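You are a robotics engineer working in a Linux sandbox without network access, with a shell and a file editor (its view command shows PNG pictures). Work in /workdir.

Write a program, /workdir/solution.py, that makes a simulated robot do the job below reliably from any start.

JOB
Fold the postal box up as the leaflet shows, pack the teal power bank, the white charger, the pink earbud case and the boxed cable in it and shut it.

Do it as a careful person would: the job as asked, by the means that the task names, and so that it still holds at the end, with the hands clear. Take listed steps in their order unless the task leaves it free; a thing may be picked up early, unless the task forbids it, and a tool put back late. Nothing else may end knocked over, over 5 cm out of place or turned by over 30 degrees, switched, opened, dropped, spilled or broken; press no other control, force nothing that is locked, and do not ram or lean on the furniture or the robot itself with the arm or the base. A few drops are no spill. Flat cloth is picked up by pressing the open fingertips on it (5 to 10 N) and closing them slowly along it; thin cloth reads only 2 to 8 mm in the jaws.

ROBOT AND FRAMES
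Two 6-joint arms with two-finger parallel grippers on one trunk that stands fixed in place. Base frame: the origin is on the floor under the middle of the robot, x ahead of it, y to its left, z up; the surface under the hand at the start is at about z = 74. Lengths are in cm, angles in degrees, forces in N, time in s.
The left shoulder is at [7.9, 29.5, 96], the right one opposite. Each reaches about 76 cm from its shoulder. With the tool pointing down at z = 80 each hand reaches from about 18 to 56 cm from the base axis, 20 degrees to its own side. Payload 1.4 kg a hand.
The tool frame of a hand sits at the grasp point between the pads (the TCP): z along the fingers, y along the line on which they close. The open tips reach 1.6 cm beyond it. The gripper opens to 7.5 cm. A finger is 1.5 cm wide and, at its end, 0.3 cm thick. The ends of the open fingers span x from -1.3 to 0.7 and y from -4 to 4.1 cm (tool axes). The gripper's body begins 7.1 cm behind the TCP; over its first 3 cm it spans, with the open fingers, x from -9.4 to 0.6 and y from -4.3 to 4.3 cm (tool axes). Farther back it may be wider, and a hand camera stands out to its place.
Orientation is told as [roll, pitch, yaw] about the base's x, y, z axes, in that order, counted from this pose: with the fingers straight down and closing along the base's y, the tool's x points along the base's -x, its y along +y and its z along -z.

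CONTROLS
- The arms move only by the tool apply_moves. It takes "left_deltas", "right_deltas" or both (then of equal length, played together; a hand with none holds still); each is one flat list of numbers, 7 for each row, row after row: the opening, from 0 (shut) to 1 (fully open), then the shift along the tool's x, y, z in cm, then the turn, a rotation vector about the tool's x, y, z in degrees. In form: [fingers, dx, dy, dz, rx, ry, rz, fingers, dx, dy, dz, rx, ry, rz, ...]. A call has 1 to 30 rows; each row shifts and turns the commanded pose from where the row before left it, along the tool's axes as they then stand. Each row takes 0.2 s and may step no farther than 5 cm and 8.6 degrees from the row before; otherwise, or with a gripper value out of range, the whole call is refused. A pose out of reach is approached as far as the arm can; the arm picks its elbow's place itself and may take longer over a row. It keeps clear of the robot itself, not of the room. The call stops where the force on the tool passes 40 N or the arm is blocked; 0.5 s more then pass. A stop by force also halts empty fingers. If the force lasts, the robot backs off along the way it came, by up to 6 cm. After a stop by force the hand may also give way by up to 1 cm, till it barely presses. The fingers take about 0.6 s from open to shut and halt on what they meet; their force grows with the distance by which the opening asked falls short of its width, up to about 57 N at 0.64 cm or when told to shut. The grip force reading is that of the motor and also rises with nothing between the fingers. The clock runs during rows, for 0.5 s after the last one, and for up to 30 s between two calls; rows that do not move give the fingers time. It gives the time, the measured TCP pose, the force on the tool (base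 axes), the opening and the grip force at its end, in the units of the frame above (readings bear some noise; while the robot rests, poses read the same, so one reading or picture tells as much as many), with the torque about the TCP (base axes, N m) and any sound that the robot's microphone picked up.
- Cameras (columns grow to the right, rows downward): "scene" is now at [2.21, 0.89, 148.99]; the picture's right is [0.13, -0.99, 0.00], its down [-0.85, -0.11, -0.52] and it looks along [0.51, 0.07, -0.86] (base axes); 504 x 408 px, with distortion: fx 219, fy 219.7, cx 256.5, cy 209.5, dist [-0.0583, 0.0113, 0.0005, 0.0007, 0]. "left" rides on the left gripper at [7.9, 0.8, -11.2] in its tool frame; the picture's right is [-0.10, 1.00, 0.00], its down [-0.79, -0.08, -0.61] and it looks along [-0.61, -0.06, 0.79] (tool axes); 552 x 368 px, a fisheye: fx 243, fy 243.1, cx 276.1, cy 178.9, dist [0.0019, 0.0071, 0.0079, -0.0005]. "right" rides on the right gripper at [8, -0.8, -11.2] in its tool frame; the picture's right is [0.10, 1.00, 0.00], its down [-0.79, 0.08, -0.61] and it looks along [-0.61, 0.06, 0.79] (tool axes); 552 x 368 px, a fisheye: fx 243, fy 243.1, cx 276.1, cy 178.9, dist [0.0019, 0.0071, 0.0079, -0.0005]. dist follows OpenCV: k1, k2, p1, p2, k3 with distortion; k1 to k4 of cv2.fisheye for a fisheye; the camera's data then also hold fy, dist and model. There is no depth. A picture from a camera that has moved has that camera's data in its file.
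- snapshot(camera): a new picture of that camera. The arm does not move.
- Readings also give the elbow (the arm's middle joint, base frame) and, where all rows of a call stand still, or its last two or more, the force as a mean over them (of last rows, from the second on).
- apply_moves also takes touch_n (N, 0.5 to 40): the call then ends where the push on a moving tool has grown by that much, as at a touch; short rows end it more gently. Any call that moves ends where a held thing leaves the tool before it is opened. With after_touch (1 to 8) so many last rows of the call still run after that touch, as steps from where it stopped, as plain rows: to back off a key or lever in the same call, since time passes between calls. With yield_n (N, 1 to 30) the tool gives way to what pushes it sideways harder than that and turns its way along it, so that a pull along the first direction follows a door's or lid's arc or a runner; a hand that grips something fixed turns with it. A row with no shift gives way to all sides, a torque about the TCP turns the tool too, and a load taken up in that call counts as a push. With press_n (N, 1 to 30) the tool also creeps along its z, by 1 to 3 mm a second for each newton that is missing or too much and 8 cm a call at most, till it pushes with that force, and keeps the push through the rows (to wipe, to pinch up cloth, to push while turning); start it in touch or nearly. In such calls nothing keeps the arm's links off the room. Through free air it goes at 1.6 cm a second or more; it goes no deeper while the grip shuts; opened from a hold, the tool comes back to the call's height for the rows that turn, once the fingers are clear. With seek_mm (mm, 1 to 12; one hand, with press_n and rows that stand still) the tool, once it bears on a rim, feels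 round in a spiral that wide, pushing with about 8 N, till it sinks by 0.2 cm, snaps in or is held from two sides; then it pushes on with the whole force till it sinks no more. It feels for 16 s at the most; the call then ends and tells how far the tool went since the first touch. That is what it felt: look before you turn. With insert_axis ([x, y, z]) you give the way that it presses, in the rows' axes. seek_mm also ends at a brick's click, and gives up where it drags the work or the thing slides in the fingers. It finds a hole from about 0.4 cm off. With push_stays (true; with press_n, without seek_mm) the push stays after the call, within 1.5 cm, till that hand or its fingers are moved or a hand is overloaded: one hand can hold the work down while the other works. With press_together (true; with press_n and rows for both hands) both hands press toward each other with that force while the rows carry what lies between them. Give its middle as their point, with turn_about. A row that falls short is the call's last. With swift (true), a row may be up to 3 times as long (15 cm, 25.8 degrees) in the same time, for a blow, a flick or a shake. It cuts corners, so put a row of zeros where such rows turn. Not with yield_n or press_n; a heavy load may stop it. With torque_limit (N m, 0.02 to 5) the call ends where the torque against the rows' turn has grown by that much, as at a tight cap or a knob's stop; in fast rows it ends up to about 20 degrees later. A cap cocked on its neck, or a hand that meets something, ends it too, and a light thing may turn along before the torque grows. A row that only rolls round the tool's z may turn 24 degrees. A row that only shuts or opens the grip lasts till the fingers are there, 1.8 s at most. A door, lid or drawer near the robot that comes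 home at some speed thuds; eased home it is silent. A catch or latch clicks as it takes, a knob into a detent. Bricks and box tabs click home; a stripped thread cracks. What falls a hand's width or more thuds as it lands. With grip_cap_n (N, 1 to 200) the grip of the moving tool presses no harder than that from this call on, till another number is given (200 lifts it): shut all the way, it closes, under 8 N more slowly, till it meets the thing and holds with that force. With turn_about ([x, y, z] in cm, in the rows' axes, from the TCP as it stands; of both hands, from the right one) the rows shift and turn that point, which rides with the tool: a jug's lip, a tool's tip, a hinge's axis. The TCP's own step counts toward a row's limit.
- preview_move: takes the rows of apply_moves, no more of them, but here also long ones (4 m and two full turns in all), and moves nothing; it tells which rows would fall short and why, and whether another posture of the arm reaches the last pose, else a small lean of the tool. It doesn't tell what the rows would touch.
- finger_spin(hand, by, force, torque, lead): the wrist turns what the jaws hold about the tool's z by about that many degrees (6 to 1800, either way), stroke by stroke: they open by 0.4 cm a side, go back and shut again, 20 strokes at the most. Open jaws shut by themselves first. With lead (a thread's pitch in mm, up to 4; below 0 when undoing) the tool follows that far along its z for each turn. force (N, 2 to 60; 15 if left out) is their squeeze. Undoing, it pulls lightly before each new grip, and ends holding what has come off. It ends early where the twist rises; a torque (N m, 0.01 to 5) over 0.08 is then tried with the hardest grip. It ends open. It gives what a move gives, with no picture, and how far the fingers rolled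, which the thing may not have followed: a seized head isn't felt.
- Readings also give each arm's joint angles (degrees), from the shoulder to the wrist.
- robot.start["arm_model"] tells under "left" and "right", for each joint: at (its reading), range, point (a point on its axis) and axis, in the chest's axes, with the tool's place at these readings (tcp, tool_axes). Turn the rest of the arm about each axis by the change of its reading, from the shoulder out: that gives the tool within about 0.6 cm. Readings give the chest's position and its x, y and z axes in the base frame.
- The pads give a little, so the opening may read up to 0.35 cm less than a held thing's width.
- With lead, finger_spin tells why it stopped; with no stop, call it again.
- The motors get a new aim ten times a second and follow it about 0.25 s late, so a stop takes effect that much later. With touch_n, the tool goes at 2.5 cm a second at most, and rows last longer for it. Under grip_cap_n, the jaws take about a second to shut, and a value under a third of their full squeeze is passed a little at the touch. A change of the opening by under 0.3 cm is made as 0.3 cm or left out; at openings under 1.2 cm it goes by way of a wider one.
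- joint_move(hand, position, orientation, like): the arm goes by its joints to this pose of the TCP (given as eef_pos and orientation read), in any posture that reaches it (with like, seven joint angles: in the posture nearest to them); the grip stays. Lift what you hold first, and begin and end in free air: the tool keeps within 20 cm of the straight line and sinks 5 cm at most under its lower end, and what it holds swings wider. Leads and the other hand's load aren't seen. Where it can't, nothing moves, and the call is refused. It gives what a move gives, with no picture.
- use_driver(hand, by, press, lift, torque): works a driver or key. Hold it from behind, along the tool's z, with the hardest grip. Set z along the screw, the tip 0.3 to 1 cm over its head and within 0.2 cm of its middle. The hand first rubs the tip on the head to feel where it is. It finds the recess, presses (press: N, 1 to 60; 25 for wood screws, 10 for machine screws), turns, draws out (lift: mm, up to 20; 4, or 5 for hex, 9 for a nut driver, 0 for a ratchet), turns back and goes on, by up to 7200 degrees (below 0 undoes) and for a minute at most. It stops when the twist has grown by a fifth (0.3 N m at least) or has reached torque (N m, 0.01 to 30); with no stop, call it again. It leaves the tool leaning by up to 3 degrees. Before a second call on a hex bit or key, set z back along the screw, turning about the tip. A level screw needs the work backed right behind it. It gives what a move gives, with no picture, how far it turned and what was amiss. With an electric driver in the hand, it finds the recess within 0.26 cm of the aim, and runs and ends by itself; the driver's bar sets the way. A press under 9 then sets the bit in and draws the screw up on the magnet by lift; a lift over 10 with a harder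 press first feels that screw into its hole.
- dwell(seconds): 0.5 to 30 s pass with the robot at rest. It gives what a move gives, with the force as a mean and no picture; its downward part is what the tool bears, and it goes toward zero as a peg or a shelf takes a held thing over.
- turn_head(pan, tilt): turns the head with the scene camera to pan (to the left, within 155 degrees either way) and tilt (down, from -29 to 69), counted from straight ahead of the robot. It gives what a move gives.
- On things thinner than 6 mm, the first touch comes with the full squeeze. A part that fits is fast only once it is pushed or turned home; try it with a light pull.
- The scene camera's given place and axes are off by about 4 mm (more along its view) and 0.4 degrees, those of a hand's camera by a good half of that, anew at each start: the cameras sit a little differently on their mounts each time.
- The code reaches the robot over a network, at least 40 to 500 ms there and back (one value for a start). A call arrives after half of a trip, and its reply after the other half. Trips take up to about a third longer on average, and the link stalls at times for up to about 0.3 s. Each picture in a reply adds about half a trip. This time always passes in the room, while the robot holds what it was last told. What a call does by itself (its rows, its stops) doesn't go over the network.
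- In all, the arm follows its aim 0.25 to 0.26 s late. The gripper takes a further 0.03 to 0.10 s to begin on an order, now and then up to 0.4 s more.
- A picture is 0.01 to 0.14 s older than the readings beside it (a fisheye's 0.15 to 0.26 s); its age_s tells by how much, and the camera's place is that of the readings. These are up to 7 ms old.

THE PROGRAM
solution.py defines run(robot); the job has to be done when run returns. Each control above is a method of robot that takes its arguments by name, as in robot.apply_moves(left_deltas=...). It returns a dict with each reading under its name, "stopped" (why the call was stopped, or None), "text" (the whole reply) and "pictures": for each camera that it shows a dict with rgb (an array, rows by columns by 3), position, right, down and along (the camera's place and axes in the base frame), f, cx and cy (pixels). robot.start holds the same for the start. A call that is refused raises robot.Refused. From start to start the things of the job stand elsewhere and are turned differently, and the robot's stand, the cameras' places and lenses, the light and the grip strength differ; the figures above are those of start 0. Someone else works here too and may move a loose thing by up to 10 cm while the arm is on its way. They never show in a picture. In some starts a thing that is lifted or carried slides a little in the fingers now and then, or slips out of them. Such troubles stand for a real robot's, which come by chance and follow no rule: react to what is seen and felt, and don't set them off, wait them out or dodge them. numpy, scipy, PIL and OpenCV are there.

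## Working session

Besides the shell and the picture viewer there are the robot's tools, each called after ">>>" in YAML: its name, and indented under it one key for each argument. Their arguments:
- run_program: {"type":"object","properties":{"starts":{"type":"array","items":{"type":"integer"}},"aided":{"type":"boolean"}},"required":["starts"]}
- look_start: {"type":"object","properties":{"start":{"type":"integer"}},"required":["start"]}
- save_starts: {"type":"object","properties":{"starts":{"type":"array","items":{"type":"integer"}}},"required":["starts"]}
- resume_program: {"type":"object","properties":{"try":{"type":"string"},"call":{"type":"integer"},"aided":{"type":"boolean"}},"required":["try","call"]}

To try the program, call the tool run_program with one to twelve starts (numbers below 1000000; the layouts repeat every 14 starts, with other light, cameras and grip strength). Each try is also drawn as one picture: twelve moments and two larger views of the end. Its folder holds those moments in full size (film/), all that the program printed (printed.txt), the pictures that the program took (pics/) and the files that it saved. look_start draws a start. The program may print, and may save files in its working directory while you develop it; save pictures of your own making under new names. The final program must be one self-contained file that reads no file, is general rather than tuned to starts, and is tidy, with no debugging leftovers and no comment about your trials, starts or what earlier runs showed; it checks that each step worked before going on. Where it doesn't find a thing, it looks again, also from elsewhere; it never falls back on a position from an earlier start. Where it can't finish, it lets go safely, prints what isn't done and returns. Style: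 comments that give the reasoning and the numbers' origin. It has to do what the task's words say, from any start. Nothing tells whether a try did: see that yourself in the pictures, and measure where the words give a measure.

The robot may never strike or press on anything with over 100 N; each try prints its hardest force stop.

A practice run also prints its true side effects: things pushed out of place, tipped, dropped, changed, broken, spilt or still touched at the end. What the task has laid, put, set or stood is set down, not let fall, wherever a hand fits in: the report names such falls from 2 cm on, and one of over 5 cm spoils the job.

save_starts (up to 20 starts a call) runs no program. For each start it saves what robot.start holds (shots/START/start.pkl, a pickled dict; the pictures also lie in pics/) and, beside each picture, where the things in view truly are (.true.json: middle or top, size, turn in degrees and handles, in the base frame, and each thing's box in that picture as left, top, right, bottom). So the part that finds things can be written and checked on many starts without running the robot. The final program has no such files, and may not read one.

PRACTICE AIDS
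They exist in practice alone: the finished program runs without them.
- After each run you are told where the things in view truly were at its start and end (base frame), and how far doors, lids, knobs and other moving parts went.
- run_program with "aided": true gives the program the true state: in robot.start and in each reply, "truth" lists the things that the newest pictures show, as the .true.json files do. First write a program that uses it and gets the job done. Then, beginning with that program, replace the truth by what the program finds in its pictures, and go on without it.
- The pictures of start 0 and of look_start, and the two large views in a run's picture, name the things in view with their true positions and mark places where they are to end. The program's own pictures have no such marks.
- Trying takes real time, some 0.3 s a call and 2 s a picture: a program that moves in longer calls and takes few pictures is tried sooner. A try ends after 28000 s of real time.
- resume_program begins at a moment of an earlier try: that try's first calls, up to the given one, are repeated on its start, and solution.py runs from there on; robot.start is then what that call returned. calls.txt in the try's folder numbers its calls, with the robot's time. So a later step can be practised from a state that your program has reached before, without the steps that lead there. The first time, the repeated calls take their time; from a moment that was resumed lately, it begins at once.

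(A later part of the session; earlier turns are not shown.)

```bash
cd /workdir; cat src/m_fold.py
```

```text
    # ------------------------------------------------------------ the front wall

    def finger(self, hand, blank, point, lean, opening, which=0, force=(0, 0, 0), pitch=0.):
        """A pose with the jaws along the box and the fingers leaning toward its front by `lean`,
        such that a fingertip (`which`: -1 the back one, 1 the front one) is at a point of the box."""
        R = blank.axes() @ straddle(Y, 1, lean, -pitch)
        tip = blank.world(point)
        return (*pushing(hand, tip - R @ [0, which * opening / 2, TIP], R, tip, blank.axes() @ force), opening)

    def bring(self, x, y, yaw):
        stage(self, 'bring')  #D
        x, y = self.spot(x, y, yaw)
        self.inspect('near side')
        for _ in range(3):
            if np.hypot(x - self.blank.x, y - self.blank.y) < 1.5 and abs(yaw - self.blank.yaw) < 3:
                return
            self.place(x, y, yaw)
            self.inspect('near side')
            brief('p')  #D

    def at_front(self, ahead, z, lean, opening, press=0, which=-1):
        """The left hand, leaning away from the box, with a fingertip `ahead` of the front wall's foot."""
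        return self.finger('left', self.blank, [-1.8, FRONT + ahead, z], -lean, opening, which, (0, 0, -press), 14)

    def face_front(self, angle):
        """The right hand holds the near side at `angle`, and the left one looks at the front."""
        self.bring(40, -14, 1)
        grip = self.take_side(lean=28, v=-4)
        self.arms.move({'right': [grip(self.blank, -0.2, angle=angle)]}, step=1.5)
        self.blank.bent['near side'] = angle
        self.arms.travel('left', *self.at_front(8, 10, 30, SPAN), self.clearance())
        self.align({'near side': 5})
        return grip

    def push_ear(self, name, peak):
        """The left hand's shut fingers push a front ear round its crease, in or out, to `peak` degrees."""
        blank, side, start = self.blank, np.sign(PANELS[name][1][0]), self.blank.bent[name]
        way, lean = (1, -38) if peak > start else (-1, -22)

        def at(angle, rise=0.):
            F, t = Blank(blank.x, blank.y, blank.yaw, {**blank.bent, name: angle}).frames()[name]
            # the fingertips' middle is 0.65 cm from the corner of them that leads
            return self.finger('left', blank, blank.local(F @ [side * 11.9, 12.1, -0.65 * way] + t) + rise * Z, lean, 0, pitch=19 * side)

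        self.arms.move({'left': [at(start - 34 * way, 5)]})
        self.arms.move({'left': [at(angle) for angle in np.linspace(start - 34 * way, peak - 10 * way, 9)]}, step=2)
        self.arms.settle('left', *at(peak))
        state(self, 'pushed')  #D
        self.arms.move({'left': [at(peak - 30 * way), at(peak - 60 * way), at(peak - 60 * way, 5), self.at_front(8, 10, 30, SPAN)]}, step=3)
        self.blank.bent[name] = max(start, springs_back_to(peak)) if way > 0 else peak + 15
        self.align({name: 15})

    def fold_front_ears(self):
        """The ears are to stay at about 68 degrees. With less they catch on the rising wall; with
        much more they don't lean on it, and its inner half would sweep them into the box."""
        grip = self.face_front(86.)
        stage(self, 'front ears')  #D
        for name in ('near front ear', 'far front ear'):
            peak = 130
            for pushes in range(5):
                if 62 <= self.blank.bent[name] < 83:
                    break
                if pushes == 4:
                    raise Trouble(f'the {name} does not stay as it should')
                too_far = self.blank.bent[name] >= 83
                self.push_ear(name, 65 - 13 * pushes if too_far else min(peak, 150))
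                peak += -25 if too_far else 10
                brief(f"{self.blank.bent[name]:.0f}/{tell(name, PANELS[name][0])}")  #D
        # that has spread the far side a little, which would lift its ear into the wall's way
        path = [(13.3, 7.5), (13.3, 3.6), (10.1, 3.6), (13, 3.6), (13, 7.5)]
        self.arms.move({'left': [self.finger('left', self.blank, [u, 6, z], -35, 0, pitch=25) for u, z in path]}, step=2)
        state(self, 'nudged')  #D
        self.release_side(grip)
        self.blank.bent['near side'] = 78.
        self.park('left')

    def get_under_front(self, grip, reach, opening):
        """The right hand lifts the blank till the left one has a fingertip under the front wall."""
        rise = np.interp(self.blank.bent['front wall'], [0, 17], [4.5, 0])
        self.arms.move({'right': [grip(self.blank, rise)], 'left': [self.at_front(13, 9, 55, opening)]}, step=2)
        lag = self.arms.settle('left', *self.at_front(12.5, 2, 60, opening, which=1))
        p, R, _ = self.at_front(reach, 1.3, 60, opening, which=1)
        self.arms.move({'left': [(p + lag, R, opening)]}, step=1)
        state(self, 'under')  #D
        # while its side leans outward, an ear's tip stands high enough for the wall to push it in
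        self.arms.move({'right': [grip(self.blank, 0), grip(self.blank, -0.2, angle=78)]}, step=1.5)

    def raise_front(self, grip):
        """As a loose slot round the inner wall, the left jaws keep the wall's three panels in
        line while they swing it up."""
        def slot(angle, radius=7., opening=0.9):
            return self.at_front(radius * cos(angle), CARD / 2 + radius * sin(angle), 90 - angle, opening, which=0)

        self.get_under_front(grip, 7.9, 5)
        self.arms.move({'left': [slot(30)]}, still=3)
        self.arms.move({'left': [slot(angle) for angle in range(40, 91, 10)]}, step=1, still=2)
        state(self, 'up')  #D
        self.arms.move({'right': [grip(self.blank, -0.2, angle=90)]}, step=1.5)
        self.arms.move({'left': [slot(80), slot(70), slot(62), slot(58, 9, 3.5), slot(55, 13, 3.5), self.at_front(9, 10, 40, SPAN)]}, step=1.5)
        self.blank.bent.update({'front wall': 40., 'near side': 90.})
        self.align({'front wall': 15, 'wall top': 4, 'inner wall': 4, 'near side': 5, 'far side': 4})
        state(self, 'looked')  #D
        if self.blank.bent['front wall'] < 28:
            raise Trouble('the front wall has stayed down')

    def hook_front(self):
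        """One fingertip stands the wall up against the ears and leans its inner half over them. It
        bears near the edge, for the sake of leverage, and the other finger keeps clear."""
        at = self.at_front
        self.arms.move({'left': [at(12, 7, 58, 2.8)]})
        self.arms.settle('left', *at(11.5, 3.6, 58, 2.8))
        path = [at(8.8 * cos(a), 8.8 * sin(a), lean, 2.8) for a, lean in ((24, 58), (42, 58), (55, 53), (70, 48))]
        self.arms.move({'left': path + [at(1.5, 9.1, 45, 3.5)]}, step=1)
        turns = ((0, 45, 4.1), (20, 45, 4.7), (40, 40, 5.3), (60, 30, 5.3), (75, 20, 5.3))
        self.arms.move({'left': [at(-4.35 * sin(a), HIGH + 0.1 + 4.3 * cos(a), lean, wide) for a, lean, wide in turns]}, step=0.7)
        for step in ((-4.35, 5.1, 10, 5., 6), (-4.2, 4.1, 5, 4.6, 8), (-4.1, 3.1, 2, 4.6, 8), (-3.8, 2.2, 2, 4.2, 6)):
            self.arms.move({'left': [at(*step)]}, step=0.6)

    def stand_front(self, grip):
        """A wall that was rolled before is hooked already: stand it up between wide jaws."""
        at = self.at_front
        if self.blank.bent['front wall'] < 28:
            self.get_under_front(grip, 3.5, SPAN)
        else:
            self.arms.move({'left': [at(11, 3, 50, SPAN, which=1), at(5, 1.8, 50, SPAN, which=1)]}, step=1.5)
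        self.arms.move({'left': [at(2.3, 2.6, 45, SPAN, which=1)]}, step=1)
        self.arms.move({'right': [grip(self.blank, -0.2, angle=90)]}, step=1.5)
        self.arms.move({'left': [at(0, 3, 45, SPAN, which=1), at(0, 3, 45, 4.2, which=1), at(-2.4, 5.4, 35, 3.3, 3)]}, step=0.7)

    def seat_tabs(self):
        """With the left jaws astride the rolled wall, bring its tabs into the floor's slots. A hard
        pinch carries them there. The jaws then ease to about 16 N and slide down the wall, so that
        their friction draws its inner half down till the tabs click."""
        at = self.at_front
        self.arms.clicks = 0
        for z, lean in ((1.3, 2), (2.3, -3), (2.3, 2), (2.3, -5)):
            self.arms.move({'left': [at(-0.4, z, lean + 1, 0, which=0)]}, step=0.2, still=4)
            state(self, 'pinched')  #D
            width = float(self.arms.get('left', 'gripper_width'))
            if not self.has_front():
                break
            self.arms.move({'left': [at(-0.4, z, lean, width - 0.15, 10, 0)]}, step=0.2, still=2)
            for down, push in ((0.4, 20), (0.7, 27)):
                if not self.arms.clicks:
                    self.arms.move({'left': [at(-0.4, z - down, lean, width - 0.15, push, 0)]}, step=0.2, still=2)
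                    state(self, f'slid {self.arms.clicks}')  #D
            self.arms.move({'left': [at(-0.4, z - 0.2, lean, width + 0.2, 0, 0)]}, step=0.3, still=2)
            if self.arms.clicks:
                break
            self.arms.move({'left': [at(-0.6, 2.3, 2, 1.7, which=0)]}, step=0.5, still=1)
        self.arms.shift('left', 0, 4.5, still=2)
        self.arms.move({'left': [at(-0.4, 7, 2, 4.5, which=0), at(0, 9, 8, SPAN, which=0)]}, step=2)

    def roll_front(self):
        """The left hand rolls the wall's inner half over the ears, pinches the two halves together
        and draws the tabs into the floor, while the right hand holds the near side upright."""
        grip, bent = self.face_front(80.), self.blank.bent
        stage(self, 'front')  #D
        self.states = [{}, LOCKED, *UNLOCKED]
        if bent['wall top'] + bent['inner wall'] > 70:
            self.stand_front(grip)
        else:
            if bent['front wall'] < 28:
                self.raise_front(grip)
            self.arms.move({'right': [grip(self.blank, -0.2, angle=90)]}, step=1.5)
            self.hook_front()
        state(self, 'hooked')  #D
        # The inner finger now bears close to the creases, where an ear can't act as a fulcrum,
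        # and follows the inner half down while the outer finger backs the wall.
        for step in ((-1.8, 4., 8, 2.3, 8), (-1.65, 2.6, 2, 2.1, 4), (-1.5, 1.3, 0, 1.9, 2)):
            self.arms.move({'left': [self.at_front(*step)]}, step=0.6)
            state(self, 'down')  #D
        self.seat_tabs()
        state(self, 'let go')  #D
        self.release_side(grip)
        self.align({'front wall': 5, 'wall top': 7, 'inner wall': 7, 'near side': 4, 'far side': 4}, [LOCKED, *UNLOCKED])
        self.arms.move({'left': [self.at_front(8, 10, 30, SPAN)]})
        brief('clicks', self.arms.clicks, f"{self.blank.bent['front wall']:.0f}/" + tell('front wall', 'wall top', 'inner wall'))  #D

    def fold_front(self):
        for _ in range(3):
            self.roll_front()
            if self.blank.bent['front wall'] > 85 and self.blank.bent['inner wall'] > 85:
                self.blank.bent.update(LOCKED)
                self.states = [{}]
                return
            self.park('left')
        raise Trouble('the front wall does not lock')

    # ------------------------------------------------------------ carrying the box

    def take_front(self, u, pitch, height):
        """The left hand pinches the rolled wall, to steady and to carry the box."""
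        def at(z, opening):
            return self.finger('left', self.blank, [u, FRONT - 0.35, z], 0, opening, pitch=pitch)

        self.arms.travel('left', *self.at_front(7, 10, 30, SPAN))
        self.look('left')
        self.arms.move({'left': [at(7, 3.5)]})
        self.arms.move({'left': [at(height, 3.5)]}, step=1.5)
        self.arms.move({'left': [at(height, 0)]}, still=3)
        if not self.has_front():
            raise Trouble('the left hand has missed the front wall')
        p, R, _ = at(height, 0)
        self.taken, self.grip, self.held = (u, pitch, height), (self.blank.local(p), self.blank.axes().T @ R), self.blank

    def has_front(self):
        """Whether the left jaws hold the wall, which is three layers of card thick."""
        return 0.3 < self.arms.get('left', 'gripper_width') < 1.4

    def release_front(self):
        if self.held:
            if self.held.tilt:
                self.carry(self.held.x, self.held.y, self.held.yaw)
            self.blank = Blank(self.held.x, self.held.y, self.held.yaw, self.blank.bent)
            self.taken = self.held = None
            self.arms.shift('left', 0, 3., still=2)
            self.arms.shift('left', 6 * Z, step=2)

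    def carried(self, blank, rise=0.):
        """The pose in which the left hand, which has the front wall, holds the box as `blank`."""
        return blank.world(self.grip[0]) + rise * Z, blank.axes() @ self.grip[1], 0

    def carry(self, x, y, yaw, tilt=0.):
        """Move, turn and tip the box by its front wall."""
        goal = Blank(x, y, yaw, self.blank.bent, tilt)
        self.arms.move({'left': [self.carried(self.held, 0.4), self.carried(goal, 0.4), self.carried(goal)]}, step=1.5, angle=3, still=2)
        self.blank = self.held = goal

    def spare(self, pose):
        """The reach that the left arm has left at a pose."""
        return joints('left', *self.arms.asked('left', *pose[:2]))[1]

    def present(self, way, x, y, yaw, tilt=0.):
        """Have the left hand hold the box this `way`, at a place where the right one can work on it."""
        if self.taken != way or not self.has_front():
            self.park('right')
            self.release_front()
            over = self.finger('left', self.blank, [way[0], FRONT, 7], 0, 0, pitch=way[1])
            if self.spare(over) < 0.5 or self.arms.ease('left', *self.at_front(7, 10, 30, SPAN)) < 2:
                self.bring(40, -12, 0)      # the right hand fetches it
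                self.park('right')
            self.take_front(*way)
        # where the tray pushes the box aside it also comes nearer, lest the arm be stretched right out
        for nearer in np.arange(0, 6, 0.5):
            place = (*self.spot(x - nearer, y, yaw), yaw, tilt)
            if self.spare(self.carried(Blank(*place[:3], tilt=tilt), 0.4)) > 1:
                break
        away = np.abs(np.subtract(place, (self.held.x, self.held.y, self.held.yaw, self.held.tilt))).max()
        if away > 4:
            self.park('right')
        if away > 1:
            self.carry(*place)
        if not self.has_front():
            raise Trouble('the box has slipped from the left hand')

    def fold_in(self, name, enough, peak, presented=None, gap=None, steady=None):
        """Fold a flap till it stays at `enough` degrees: by twisting it to `peak` and, if it has
        a `gap`, by hemming it."""
        stage(self, name)  #D
        for _ in range(5):
            if self.blank.bent[name] >= enough:
                return
            if presented:
                self.present(*presented)
            if gap is None or self.blank.bent[name] < 36:
                self.twist(name, peak, steady)
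                peak += 10 * (self.blank.bent[name] > 20)
            else:
                self.hem(name, gap)
                gap = max(gap - 0.35, 0)
            brief(f"{self.blank.bent[name]:.0f}/{tell(name, *[PANELS[name][0]] * ('front' in name))}")  #D
        if self.blank.bent[name] < enough:
            raise Trouble(f'the {name} does not stay in')

    # ------------------------------------------------------------ the back wall and the lid

    def behind(self, blank, angle, lean=45., opening=0., radius=18.):
        """The right hand with its front fingertip on a circle round the back wall's foot."""
        return self.finger('right', blank, [0, BACK - radius * cos(angle), radius * sin(angle)], lean, opening, 1, pitch=26)

    def raise_back(self):
        """The left hand tips the box so that the lid rises off the table; the right one gets
        under it and pushes the back wall upright. The finger keeps its distance from the hinge,
        for it would catch in the tuck flap's crease and buckle the lid if it slid."""
        stage(self, 'back')  #D
        self.present(MIDDLE, 41, -12, 0)
        self.look_at_lid()
        blank, held = Blank(self.blank.x, self.blank.y, self.blank.yaw), self.held
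        self.arms.travel('right', *self.behind(blank, 10, 55, radius=27.5), self.clearance())
        self.arms.move({'left': [self.carried(Blank(held.x, held.y, held.yaw, tilt=12))]}, angle=3, still=2)
        if self.arms.move({'right': [self.behind(blank, 7, 55, radius=radius) for radius in (27.5, 22.6)]}, step=1.5):
            raise Trouble('the right hand does not get under the lid')
        lidstate(self, 'under')  #D
        self.arms.move({'left': [self.carried(held)], 'right': [self.behind(blank, 15, 55, radius=22.7)]}, step=1.5, angle=3)
        arc = [self.behind(blank, angle, np.interp(angle, [45, 80], [55, 45]), radius=22.7) for angle in range(28, 109, 10)]
        self.arms.move({'right': arc}, step=2, still=2)
        lidstate(self, 'up')  #D
        self.arms.move({'right': arc[::-1] + [self.behind(blank, 25, 55, radius=26)]}, step=2.5)
        self.blank.bent.update({'back wall': 35., 'lid': 7.})
        self.look_at_lid()
        brief(f"{self.blank.bent['back wall']:.0f},{self.blank.bent['lid']:.0f}/{tell('back wall', 'lid')}")  #D

    def look_at_lid(self):
        """Look at the open lid and the box from behind and above."""
        p, R, _ = self.finger('right', self.blank, [0, -22, 0], 0, SPAN)
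        self.arms.travel('right', *self.arms.raised('right', p, R, self.clearance() + 2), SPAN, self.clearance())
        self.look('right', {'back wall': 12, 'lid': 5})

    def slope(self):
        """How steeply the lid's end stands over the back wall's foot, seen from behind."""
        back, lid = self.blank.bent['back wall'], self.blank.bent['lid']
        return back + np.degrees(np.arctan2(16.3 * sin(lid), 4.8 + 16.3 * cos(lid)))

    def ajar(self):
        """The lid's slope over the box."""
        return 180 - self.blank.bent['back wall'] - self.blank.bent['lid']

    def on_lid(self, slope, push=0., brace=0.):
        """The right hand's open jaws astride the lid's hinge, one fingertip on the lid. From a slope
        of 35 degrees down the other one is on the back wall, 3.4 cm up, and keeps it upright."""
        along, lean, ahead = (np.interp(slope, [0, 35], ends) for ends in ((7.15, 6.35), (13, 45), (0.5, 0.2)))
        point = [0, BACK + ahead + along * cos(slope) - 0.14 * sin(slope), HIGH + along * sin(slope) + 0.14]
        return self.finger('right', self.blank, point, lean, SPAN, 1, (0, brace, -push), np.interp(slope, [30, 70], [0, 20]))

    def swing_lid(self):
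        """The right hand swings the lid over, against the left one as a stop."""
        blank = self.blank
        self.arms.travel('left', *self.finger('left', blank, [0, 12, 9], -35, SPAN))
        self.align()
        self.arms.move({'left': [self.finger('left', blank, point, -55, 0) for point in ([0, 12, 5], [0, 9.4, 3])]}, step=2)
        if blank.bent['lid'] < 17:
            low = np.clip(self.slope() - 20, 5, 60)
            arc = [self.behind(blank, a, np.interp(a, [30, 60], [55, 45]), SPAN * (a > 50)) for a in np.linspace(low, 100, 9)]
            arc = [self.behind(blank, low, 55, radius=27), *arc, self.on_lid(72), self.on_lid(55)]
        else:
            # A lid whose hinge is creased already would come down while the back wall still leans,
            # with its wings on the ears. So it is pushed right beside the hinge till the wall stands.
            low = np.clip(self.slope() - 25, 18, 35)
            arc = [self.behind(blank, a, 55, 3.3, radius) for a, radius in ((low, 18), (low, 11), (50, 6.4), (70, 6.4), (90, 6.4), (106, 6.4))]
            arc += [self.finger('right', blank, [0, BACK, 3.4], 55, SPAN, -1, pitch=20)]
        self.arms.travel('right', *arc[0], self.clearance())
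        stopped = self.arms.move({'right': arc[1:] + [self.on_lid(37)]}, step=1.5)
        lidstate(self, 'over')  #D
        self.arms.move({'left': [self.finger('left', blank, point, lean, 0) for point, lean in (([0, 13, 4], -55), ([0, 15, 9], -35))]}, step=2)
        if stopped and 'force' in stopped:
            raise Trouble('the lid has jammed')

    def tuck_in(self, reach):
        """The left hand's shut fingers, whose backs taper by 12 degrees, make an upright paddle.
        The tuck flap's edge sticks to it and is carried in and down, till the flap hangs straight
        behind the front wall; for that the soft arm aims at v = `reach`. The right hand then pushes
        the lid down past the paddle. Gives the right hand's poses, now that its offset is known."""
        def paddle(v, z, push=0., lag=0.):
            p, R, _ = self.finger('left', self.blank, [0, v + 0.3, z], -15, 0, force=(0, -push, 0), pitch=16)
            return p + lag, R, 0

        def felt():
            p, R = self.arms.true('right')
            _, v, z = self.blank.local(p + R @ [0, SPAN / 2, TIP])
            return np.degrees(np.arctan2(z - HIGH - 0.14 + high, v - BACK - 0.35))

        def lid(slope, push=0., brace=2.):
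            p, R, opening = self.on_lid(slope, push, brace)
            return p + sag - high * Z, R, opening

        sag, high = self.arms.settle('right', *self.on_lid(17)) * Z, 0.
        self.arms.move({'left': [paddle(13, 6.1)]}, step=2)
        # a lid that has stayed low has its flap standing on the front wall
        self.blank.bent.update({'back wall': 90., 'lid': 70., 'tuck': 50.} if self.ajar() > 20 else {'back wall': 90., 'lid': 75., 'tuck': 92.})
        self.align({'back wall': 3, 'lid': 8, 'tuck': 14, 'slip': 1.5})
        lidstate(self, f'low {self.ajar():.0f} {felt():.0f}')  #D
        if self.ajar() > 34:
            raise Trouble('the lid does not come down')
        if self.ajar() < 8:
            return lid      # the flap is in after all
        high = np.clip(6.8 * sin(self.ajar() - felt()), -0.4, 1.)      # how much higher the finger is than it reads
        F, t = self.blank.frames()['tuck']
        _, v, z = self.blank.local(F @ [0, -33.9, CARD / 2] + t)
        z = max(z - 1.5, 6)
        lag = self.arms.settle('left', *paddle(v + 1.8, z))
        self.arms.move({'left': [paddle(v, z, 0, lag), paddle(v - 1.3, z, 2, lag)], 'right': [lid(self.ajar()), lid(self.ajar() + 2, 0, 3)]}, step=0.5)
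        lidstate(self, f'edge {v:.1f} {z:.1f}')  #D
        self.arms.move({'left': [paddle(reach, 6, 3.5, lag)], 'right': [lid(24, 0, 3)]}, step=0.4, still=2)
        lidstate(self, f'bent {felt():.0f}')  #D
        # the flap drags on the paddle with some 4 N, which takes 10 N at the right finger
        for push in (4, 7, 9, 11, 13, 15, 16):
            self.arms.move({'right': [lid(felt() - 3, push)]}, step=0.3, still=1)
            lidstate(self, f'push {push} {felt():.0f}')  #D
            if felt() < 11:
                break
        # lower than this, a flap that has stayed outside would lose its crease
        self.arms.move({'left': [paddle(reach + 0.8, 6, 0, lag), paddle(12, 6.5, 0, lag)], 'right': [lid(max(felt(), 7)), lid(7)]}, step=0.6)
        lidstate(self, f'out {felt():.0f}')  #D
        return lid

    def check_lid(self, *states):
        """Measure how far the lid stands open."""
        p, R, _ = self.finger('left', self.blank, [0, 16, 9], -35, 0)
        self.arms.move({'left': [(p, R, None), (p, R, SPAN)]}, step=2)
        self.align({'back wall': 3, 'lid': 6, 'tuck': 6, 'slip': 1.5}, states)
        lidstate(self, 'check')  #D
        brief(f"ajar {self.ajar():.0f}/{tell('back wall', 'lid', 'tuck')}")  #D
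        return self.ajar()

    def shut(self):
        """The lid has no catch. The tuck flap is in if the lid stays down when the finger on it
        is lifted; only then is it pressed home."""
        stage(self, 'shut')  #D
        if self.ajar() > 20:
            self.set_down()
            self.park('left')
            self.look_at_lid()
            if self.slope() < 20:
                self.raise_back()
                self.set_down()
                self.look_at_lid()
            self.states = [{}, SHUT, *SPRUNG]
            self.swing_lid()
        else:
            self.arms.travel('left', *self.finger('left', self.blank, [0, 16, 9], -35, SPAN))
            self.arms.travel('right', *self.on_lid(60))
            self.arms.move({'right': [self.on_lid(37)]}, step=1.5)
        lid = self.on_lid
        for reach in (6.3, 5.9, 6.1, None):
            if self.ajar() < 10.5:      # at 14 degrees the flap's edge is level with the wall's top
                break
            if reach is None:
                raise Trouble('the tuck flap does not go in')
            lid = self.tuck_in(reach)
            self.arms.move({'right': [lid(20), lid(37)]}, step=0.8)
            self.check_lid({**SHUT, 'lid': 85.}, {**SPRUNG[0], 'back wall': 86.})
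        self.arms.move({'right': [lid(20), lid(10, 0, 2)]}, step=1)
        self.arms.move({'right': [lid(4, 4, 2), lid(-1, 15, 2)]}, step=0.4, still=3)
        lidstate(self, 'pressed')  #D
        self.arms.move({'right': [lid(2), lid(20)]}, step=0.8)
        self.arms.move({'right': [self.on_lid(37), self.on_lid(70), self.behind(self.blank, 75, 45, SPAN, 14)]}, step=1.5)
        if self.check_lid(SHUT, SPRUNG[0]) > 6:
            raise Trouble('the lid does not stay shut')
```

```bash
cd /workdir; cat src/t_run.py; cat tmp/e.py; cat src/y_dev.py | head -150
```

```text
    # ------------------------------------------------------------ the whole job

    def fold_sides(self):
        for name in ('near side', 'far side'):
            if self.blank.bent[name] < 72:
                self.crease(name)

    def fold_back_ears(self):
        """An ear under 83 degrees would jam the rising back wall."""
        self.fold_in('far back ear', 84, 100, (ASIDE, 41, -13, -2), gap=1.15)
        self.fold_in('near back ear', 84, 100, (MIDDLE, 41, -12, 0), gap=1.15)

    def fold_back(self):
        for _ in range(3):
            self.raise_back()
            if self.slope() > 25:
                return
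        raise Trouble('the back wall does not stay up')

    def fold_lid_flaps(self):
        """The wings are creased nearly square, to slide in beside the walls. The tuck flap is
        creased only halfway, because its spring is all that keeps the lid shut."""
        for name, place in (('far wing', (39, -5, -46, 14)), ('near wing', (43.5, -5, -44, 17))):
            self.fold_in(name, 77, 176, (MIDDLE, *place), steady=TAUT)
            if self.blank.bent[name] < 86:
                self.present(MIDDLE, *place)
                self.twist(name, 180, TAUT)
                brief(f"{self.blank.bent[name]:.0f}/{tell(name)}")  #D
        self.fold_in('tuck', 38, 100, (MIDDLE, 39, -8, 0))

    def set_down(self):
        """Leave the box where the left hand reaches all of its floor."""
        away = np.subtract(self.spot(39, -6, 0), (self.blank.x, self.blank.y))
        if self.held or abs(away).max() > 2.2 or abs(self.blank.yaw) > 6:
            self.present(self.taken or SHALLOW, 39, -6, 0)
            self.release_front()

    def let_go(self):
        """Set down what the hands hold, and take them away."""
        if self.arms.opening['right'] < 3:
            self.arms.shift('right', 0, 3.5, still=3)
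        self.arms.shift('right', 4 * Z, step=1.5)
        self.park('right')
        self.release_front()
        self.arms.shift('left', 3 * Z, step=1.5, grip_cap_n=200)
        self.park('left')


def run(robot):
    """Work through the leaflet. After a setback the hands let go, the box is found afresh and
    the step is taken up again from what is then seen."""
    job = Job(robot)
    steps = [(job.fold_sides, 'the sides are not folded up'), (job.fold_front_ears, 'the front ears are not turned in'),
             (job.fold_front, 'the front wall is not locked'), (job.fold_back_ears, 'the back ears are not turned in'),
             (job.fold_back, 'the back wall is not raised'), (job.fold_lid_flaps, "the lid's flaps are not folded"),
             (job.pack, 'the things are not all packed'), (job.shut, 'the lid is not shut')]
    job, steps = devsteps(robot, job, steps)  #D
    setbacks = 0
    while setbacks < 3:     # for each step
        try:
            if not DEV.pop('skip survey', 0):  #D
                job.survey()  #U
            while steps:
                steps[0][0]()
                steps, setbacks = steps[1:], 0
            job.park('left', 'right')
            finale(job)  #D
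            print('The box is folded, packed and shut.')
            return
        except (Trouble, robot.Refused) as trouble:
            print('Setback:', trouble)
            setbacks += 1
            setback(job, trouble)  #D
            job.let_go()
    print('Not done:', '; '.join(undone for _, undone in steps))
OPTIONS = dict(loud=False, steps=False, maxstops=12, maxcalls=1300, lids=True, states=False, maxsetbacks=2)

np.set_printoptions(suppress=True, linewidth=200)
TRUTH = {}; DEV = {'n': 0, 'draw': True, 'quiet': False}
CALL = 0; LAST = [None]; ITEMLOG = []
def log(*a):
    a = [x.round(1) if isinstance(x, np.ndarray) else x for x in a]
    if DEV.get('loud', True): print(*a)
    with open('detail.txt', 'a') as f: print(*a, file=f)
def quietly(*a):
    with open('detail.txt', 'a') as f: print(*a, file=f)
def brief(*a):
    if not DEV.get('loud', True): print(*a, end=' ', flush=True)
def stage(job, name):
    savestate(job)
    log(f'== {name} call {job.robot.calls}'); brief(f"\n[{''.join(w[0] for w in name.split()) if ' ' in name else name}@{job.robot.calls}]")
def tname(n):
    return {'tuck': 'lid flap', 'floor': ''}.get(n, n.replace('near', 'right').replace('far', 'left').replace('wing', 'lid wing'))
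def tell(*names):
    return ','.join(f"{TRUTH[tname(n)]['now']:.0f}" + '?' * (TRUTH[tname(n)]['call'] < DEV['spy'].calls - 3) if tname(n) in TRUTH else '?' for n in names)
def tall(tag=''):
    b = TRUTH.get('postal box')
    log('  ', tag, b and (b['centre'], round(b['yaw'] % 360 - 180), b['tilt']), {n: round(TRUTH[tname(n)]['now']) for n in PANELS if tname(n) in TRUTH and abs(TRUTH[tname(n)]['now']) > 1})
class Spy:
    def __init__(s, r): s.r = r; s.start = r.start; s.Refused = r.Refused; s.calls = 0; s.take(r.start); DEV['spy'] = s
    def take(s, rd):
        tr = rd.get('truth') or []
        new = {t['name'].replace('postal box ', ''): t for t in (tr['things'] if isinstance(tr, dict) else tr)}
        for t in new.values(): t['call'] = getattr(s, 'calls', 0)
        TRUTH.update(new)
        if 'lid' in new and 'back wall' not in new and 'postal box' in TRUTH:
            b = TRUTH['postal box']; B = true_blank(); q = (np.array(new['lid']['centre']) - b['centre']) @ B.R; l = new['lid']['now']
            TRUTH['back wall'] = dict(now=np.degrees(np.arctan2(q[2], BACK - q[1]) - np.arctan2(8.15 * sin(l), 4.81 + 8.15 * cos(l))), call=new['lid']['call'])
        for l in rd.get('text', '').split('\n'):
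            if 'sound' in l or 'click' in l or 'thud' in l: log('   HEARD', l[:100])
        return rd
    def __getattr__(s, k):
        def f(**kw):
            s.calls += 1
            if s.calls > DEV.get('maxcalls', 9999): brief('MAXCALLS'); raise SystemExit
            return s.take(getattr(s.r, k)(**kw))
        return f
def drawn(view, blank):
    im = view.rgb[:, :, ::-1].astype(np.uint8).copy()
    m = Marks(view, blank); miss, sure = m.match(3)
    for q, d, f, o in zip(m.uv, miss, sure, m.outer):
        cv2.circle(im, (int(round(q[0])), int(round(q[1]))), 1, (255, 0, 255) if np.isnan(f) else ((0, 255, 0) if o else (255, 255, 0)) if f > 0.4 and abs(d) < 2 else (0, 0, 255), -1)
    return im
def seen(cam, view, fit, guess, doubt):
    import pickle
    DEV['n'] += 1; b = TRUTH.get('postal box'); blank = fit.blank; now = DEV['spy'].calls
    fresh = {n: TRUTH[tname(n)]['now'] for n in PANELS if tname(n) in TRUTH and TRUTH[tname(n)]['call'] >= now - 1}
    err = (np.array([blank.x, blank.y, blank.yaw]) - [(t := true_blank()).x, t.y, t.yaw]).round(1) if b and b['call'] >= now - 1 else np.zeros(3)
    off = [f'{n} {blank.bent[n]:.0f}/{fresh[n]:.0f}' for n in fresh if abs(blank.bent[n] - fresh[n]) > 5 or doubt.get(n, 0) > 7]
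    log(f"  v{DEV['n']} {cam[0]} c{now} {fit.share:.2f} at {blank.x:.1f},{blank.y:.1f},{blank.yaw:.0f}" + (f' t{blank.tilt:.0f}' if blank.tilt else '') + f" err{err}", *([view.skew.round(1), view.slip.round(1)] if view.tool else []), *off)
    if fit.share < 0.62 or abs(err[:2]).max() > 2: brief(f"<v{DEV['n']} {fit.share:.2f} {abs(err[:2]).max():.1f}>")
    if DEV['draw']:
        cv2.imwrite(f"v{DEV['n']:03d}.jpg", drawn(view, blank))
        as_dict = lambda B: dict(x=B.x, y=B.y, yaw=B.yaw, bent=dict(B.bent), tilt=B.tilt)
        pickle.dump(dict(picture=small(view.picture), cam=cam, call=now, who=callers(), tool=view.tool, opening=view.opening, skew=view.skew, slip=view.slip, mount=view.mount, limbs=view.limbs,
                         blank=as_dict(blank), guess=as_dict(guess), doubt=doubt, start=fit.start, share=fit.share, truth=fresh, box=b), open(f"v{DEV['n']:03d}.pkl", 'wb'))
def itemnote(job, name, place, view):
    import pickle
    t = TRUTH.get(name)
    if place is not None and ITEMLOG == ['old']: return
    (log if place else quietly)('   item', name[:5], ITEMLOG, *([place[0].round(1), round(place[1])] if place else ['NO']), *([t['centre'], round(t['yaw'] + 90), t['tilt'] or ''] if t else []))
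    ITEMLOG[:] = ['old']
    if DEV.get('lastview') is not view:
        DEV['lastview'] = view; DEV['n'] += 1
        pickle.dump(dict(picture=small(view.picture), tool=view.tool, opening=view.opening, skew=view.skew, slip=view.slip, mount=view.mount, limbs=view.limbs, tag=name, truth=dict(TRUTH)), open(f"i{DEV['n']:03d}.pkl", 'wb'))
MOMENTS = []
def devsteps(robot, job, steps):
    global CALL, STATES
    DEV.update(OPTIONS)
    if MOMENTS:
        _, CALL, first, state = min(MOMENTS, key=lambda m: abs(m[0] - robot.start['clock'])); STATES = [state]
        if first: DEV['first'] = first
    names = [f.__name__ for f, _ in steps]
    if CALL: DEV['skip survey'] = not DEV.get('survey'); DEV['maxcalls'] += CALL
    job = resumed(robot, call=CALL) if CALL else Job(Spy(robot))
    keep = names[names.index(DEV.get('first', names[0])):names.index(DEV.get('last', names[-1])) + 1]
    return job, [(getattr(job, n), u) for n, (_, u) in zip(names, steps) if n in keep]
def setback(job, trouble):
    log('SETBACK', trouble, job.robot.calls); DEV['setbacks'] = DEV.get('setbacks', 0) + 1
    if DEV['setbacks'] > DEV.get('maxsetbacks', 1): finale(job); raise SystemExit
def finale(job):
    job.robot.snapshot(camera='scene')
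    if TRUTH: print('END', job.robot.calls, tell('front wall', 'back wall', 'lid', 'tuck', 'near wing', 'far wing'))
def from_truth(job):
    for c in ('scene', 'left', 'right'): job.robot.snapshot(camera=c)
    b = TRUTH['postal box']
    job.blank = true_blank(); job.blank.bent = ({n: TRUTH[tname(n)]['now'] if tname(n) in TRUTH else 0. for n in PANELS})

NOTE = []
def note(foot):
    a, h = foot.arms, foot.hand
    if DEV.get('steps'): a.robot.snapshot(camera=h)
    NOTE.append(f"r{foot.roll:.0f}:{tell(*DEV['flap'].split(',')) if DEV.get('steps') else ''} S{foot.squeeze():.0f} w{a.get(h, 'gripper_width'):.1f}" + (f" N{foot.felt():.0f}" if abs(foot.felt() - foot.push) > 4 else ''))
def peek(job):
    job.robot.snapshot(camera='right'); job.robot.snapshot(camera='scene')
def cheat(job):
    job.robot.snapshot(camera='right'); job.robot.snapshot(camera='scene')
    for n in PANELS:
        if tname(n) in TRUTH: job.blank.bent[n] = TRUTH[tname(n)]['now']

def stopnote(t):
    import inspect
    if 'as much as' in t: return log('   touch')
    who = '<'.join(f.function for f in inspect.stack()[2:5])
    t = t.replace('out of reach, approached as far as the arm can', 'OOR').replace('(1 is at the shoulder)', '').replace('the force on the tool passed its limit at', 'force').split('(the readings')[0]
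    log('   STOP', who + ' ' + t[:110]); brief('STOP', who.split('<')[0], t.split('the arm ')[-1].replace('would meet the ', '')[:22] if 'OOR' in t else t[-28:]); DEV['stops'] = DEV.get('stops', 0) + 1
    if DEV['stops'] > DEV.get('maxstops', 2): log(*NOTE); raise SystemExit

def resumed(robot, run=None, call=None):
    job = Job(Spy(robot)); from_truth(job); DEV.update(quiet=True)
    job.robot.calls += call
    d = [d for d in STATES if d['calls'] <= call][-1]
    job.edge, job.tray = d['edge'], np.array(d['tray']); a = job.arms
    if len(job.tray) < 10:
        corners = np.array([[32.8, 17.8], [63.3, 8.3], [67.5, 21.6], [37, 31.2]]); job.tray = np.linspace(corners, np.roll(corners, -1, axis=0), 30, axis=1).reshape(-1, 2)
    for h in SHOULDER: a.skew[h], a.slip[h], a.mounts[h] = np.array(d['skew'][h]), np.array(d['slip'][h]), [np.array(m) for m in d['mount'][h]]
    job.blank.bent = {**d['bent']}
    if DEV.get('cheat', True): cheat(job)
    for h in SHOULDER: a.lessons[h] = [(a.skew[h], a.slip[h])] if a.skew[h].any() else []
    if d.get('taken'):
        job.taken, job.grip, job.held = tuple(d['taken']), tuple(np.array(g) for g in d['grip']), Blank(*d['held'][:3], None, d['held'][3]); a.opening['left'] = 0.
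    return job
def savestate(job):
    import json; a = job.arms
    if job.edge is None: return
    with open('states.txt', 'a') as f: print(json.dumps(dict(calls=job.robot.calls, taken=job.taken, grip=job.held and [g.round(4).tolist() for g in job.grip], held=job.held and [float(v) for v in (job.held.x, job.held.y, job.held.yaw, job.held.tilt)], edge=float(job.edge), tray=job.tray.round(1).tolist(), bent={k: round(float(v)) for k, v in job.blank.bent.items()},
        skew={h: a.skew[h].round(2).tolist() for h in SHOULDER}, slip={h: a.slip[h].round(2).tolist() for h in SHOULDER}, mount={h: [np.median(a.mounts[h], axis=0).round(2).tolist()] if a.mounts[h] else [] for h in SHOULDER})), file=f)
def state(job, tag=''):
    if not DEV.get('states'): return
    job.robot.snapshot(camera='left'); job.robot.snapshot(camera='right'); a = job.arms
    p, R = a.true('left'); t = job.blank.local(p + R @ [0, -a.get('left', 'gripper_width') / 2, TIP]) - [0, 8.64, 0]
    log(tag, tell('front wall', 'wall top', 'inner wall'), tabat(), '|', tell('near side', 'far side'), '|', tell('near front ear', 'far front ear'), t[1:].round(1), a.get('left', 'ft_force').round(), f"w{a.get('left', 'gripper_width'):.1f} g{a.get('left', 'grip_force'):.0f}", *([TRUTH['postal box']['centre'][:2], TRUTH['postal box']['tilt']] if DEV.get('box') != (str(TRUTH['postal box']['centre'][:2]), TRUTH['postal box']['tilt']) else []))
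    DEV['box'] = str(TRUTH['postal box']['centre'][:2]), TRUTH['postal box']['tilt']

def lidstate(job, tag=''):
    if not DEV.get('lids'): return
    for c in ('scene', 'left', 'right'): job.robot.snapshot(camera=c)
    b = TRUTH['postal box']; a = job.arms
    log(tag, tell('back wall', 'lid', 'tuck'), '|', tell('near wing', 'far wing'), '|', tell('near back ear', 'far back ear'), a.get('right', 'ft_force').round(), a.get('left', 'ft_force').round(), b['centre'][:2], round(b['yaw'] % 360 - 180), b['tilt'] or '')
def small(p):
    return {**p, 'rgb': cv2.imencode('.png', np.asarray(p['rgb'], np.uint8))[1]}
def callers():
    import inspect
    return [f.function for f in inspect.stack()[2:7]]

def tabat():
```

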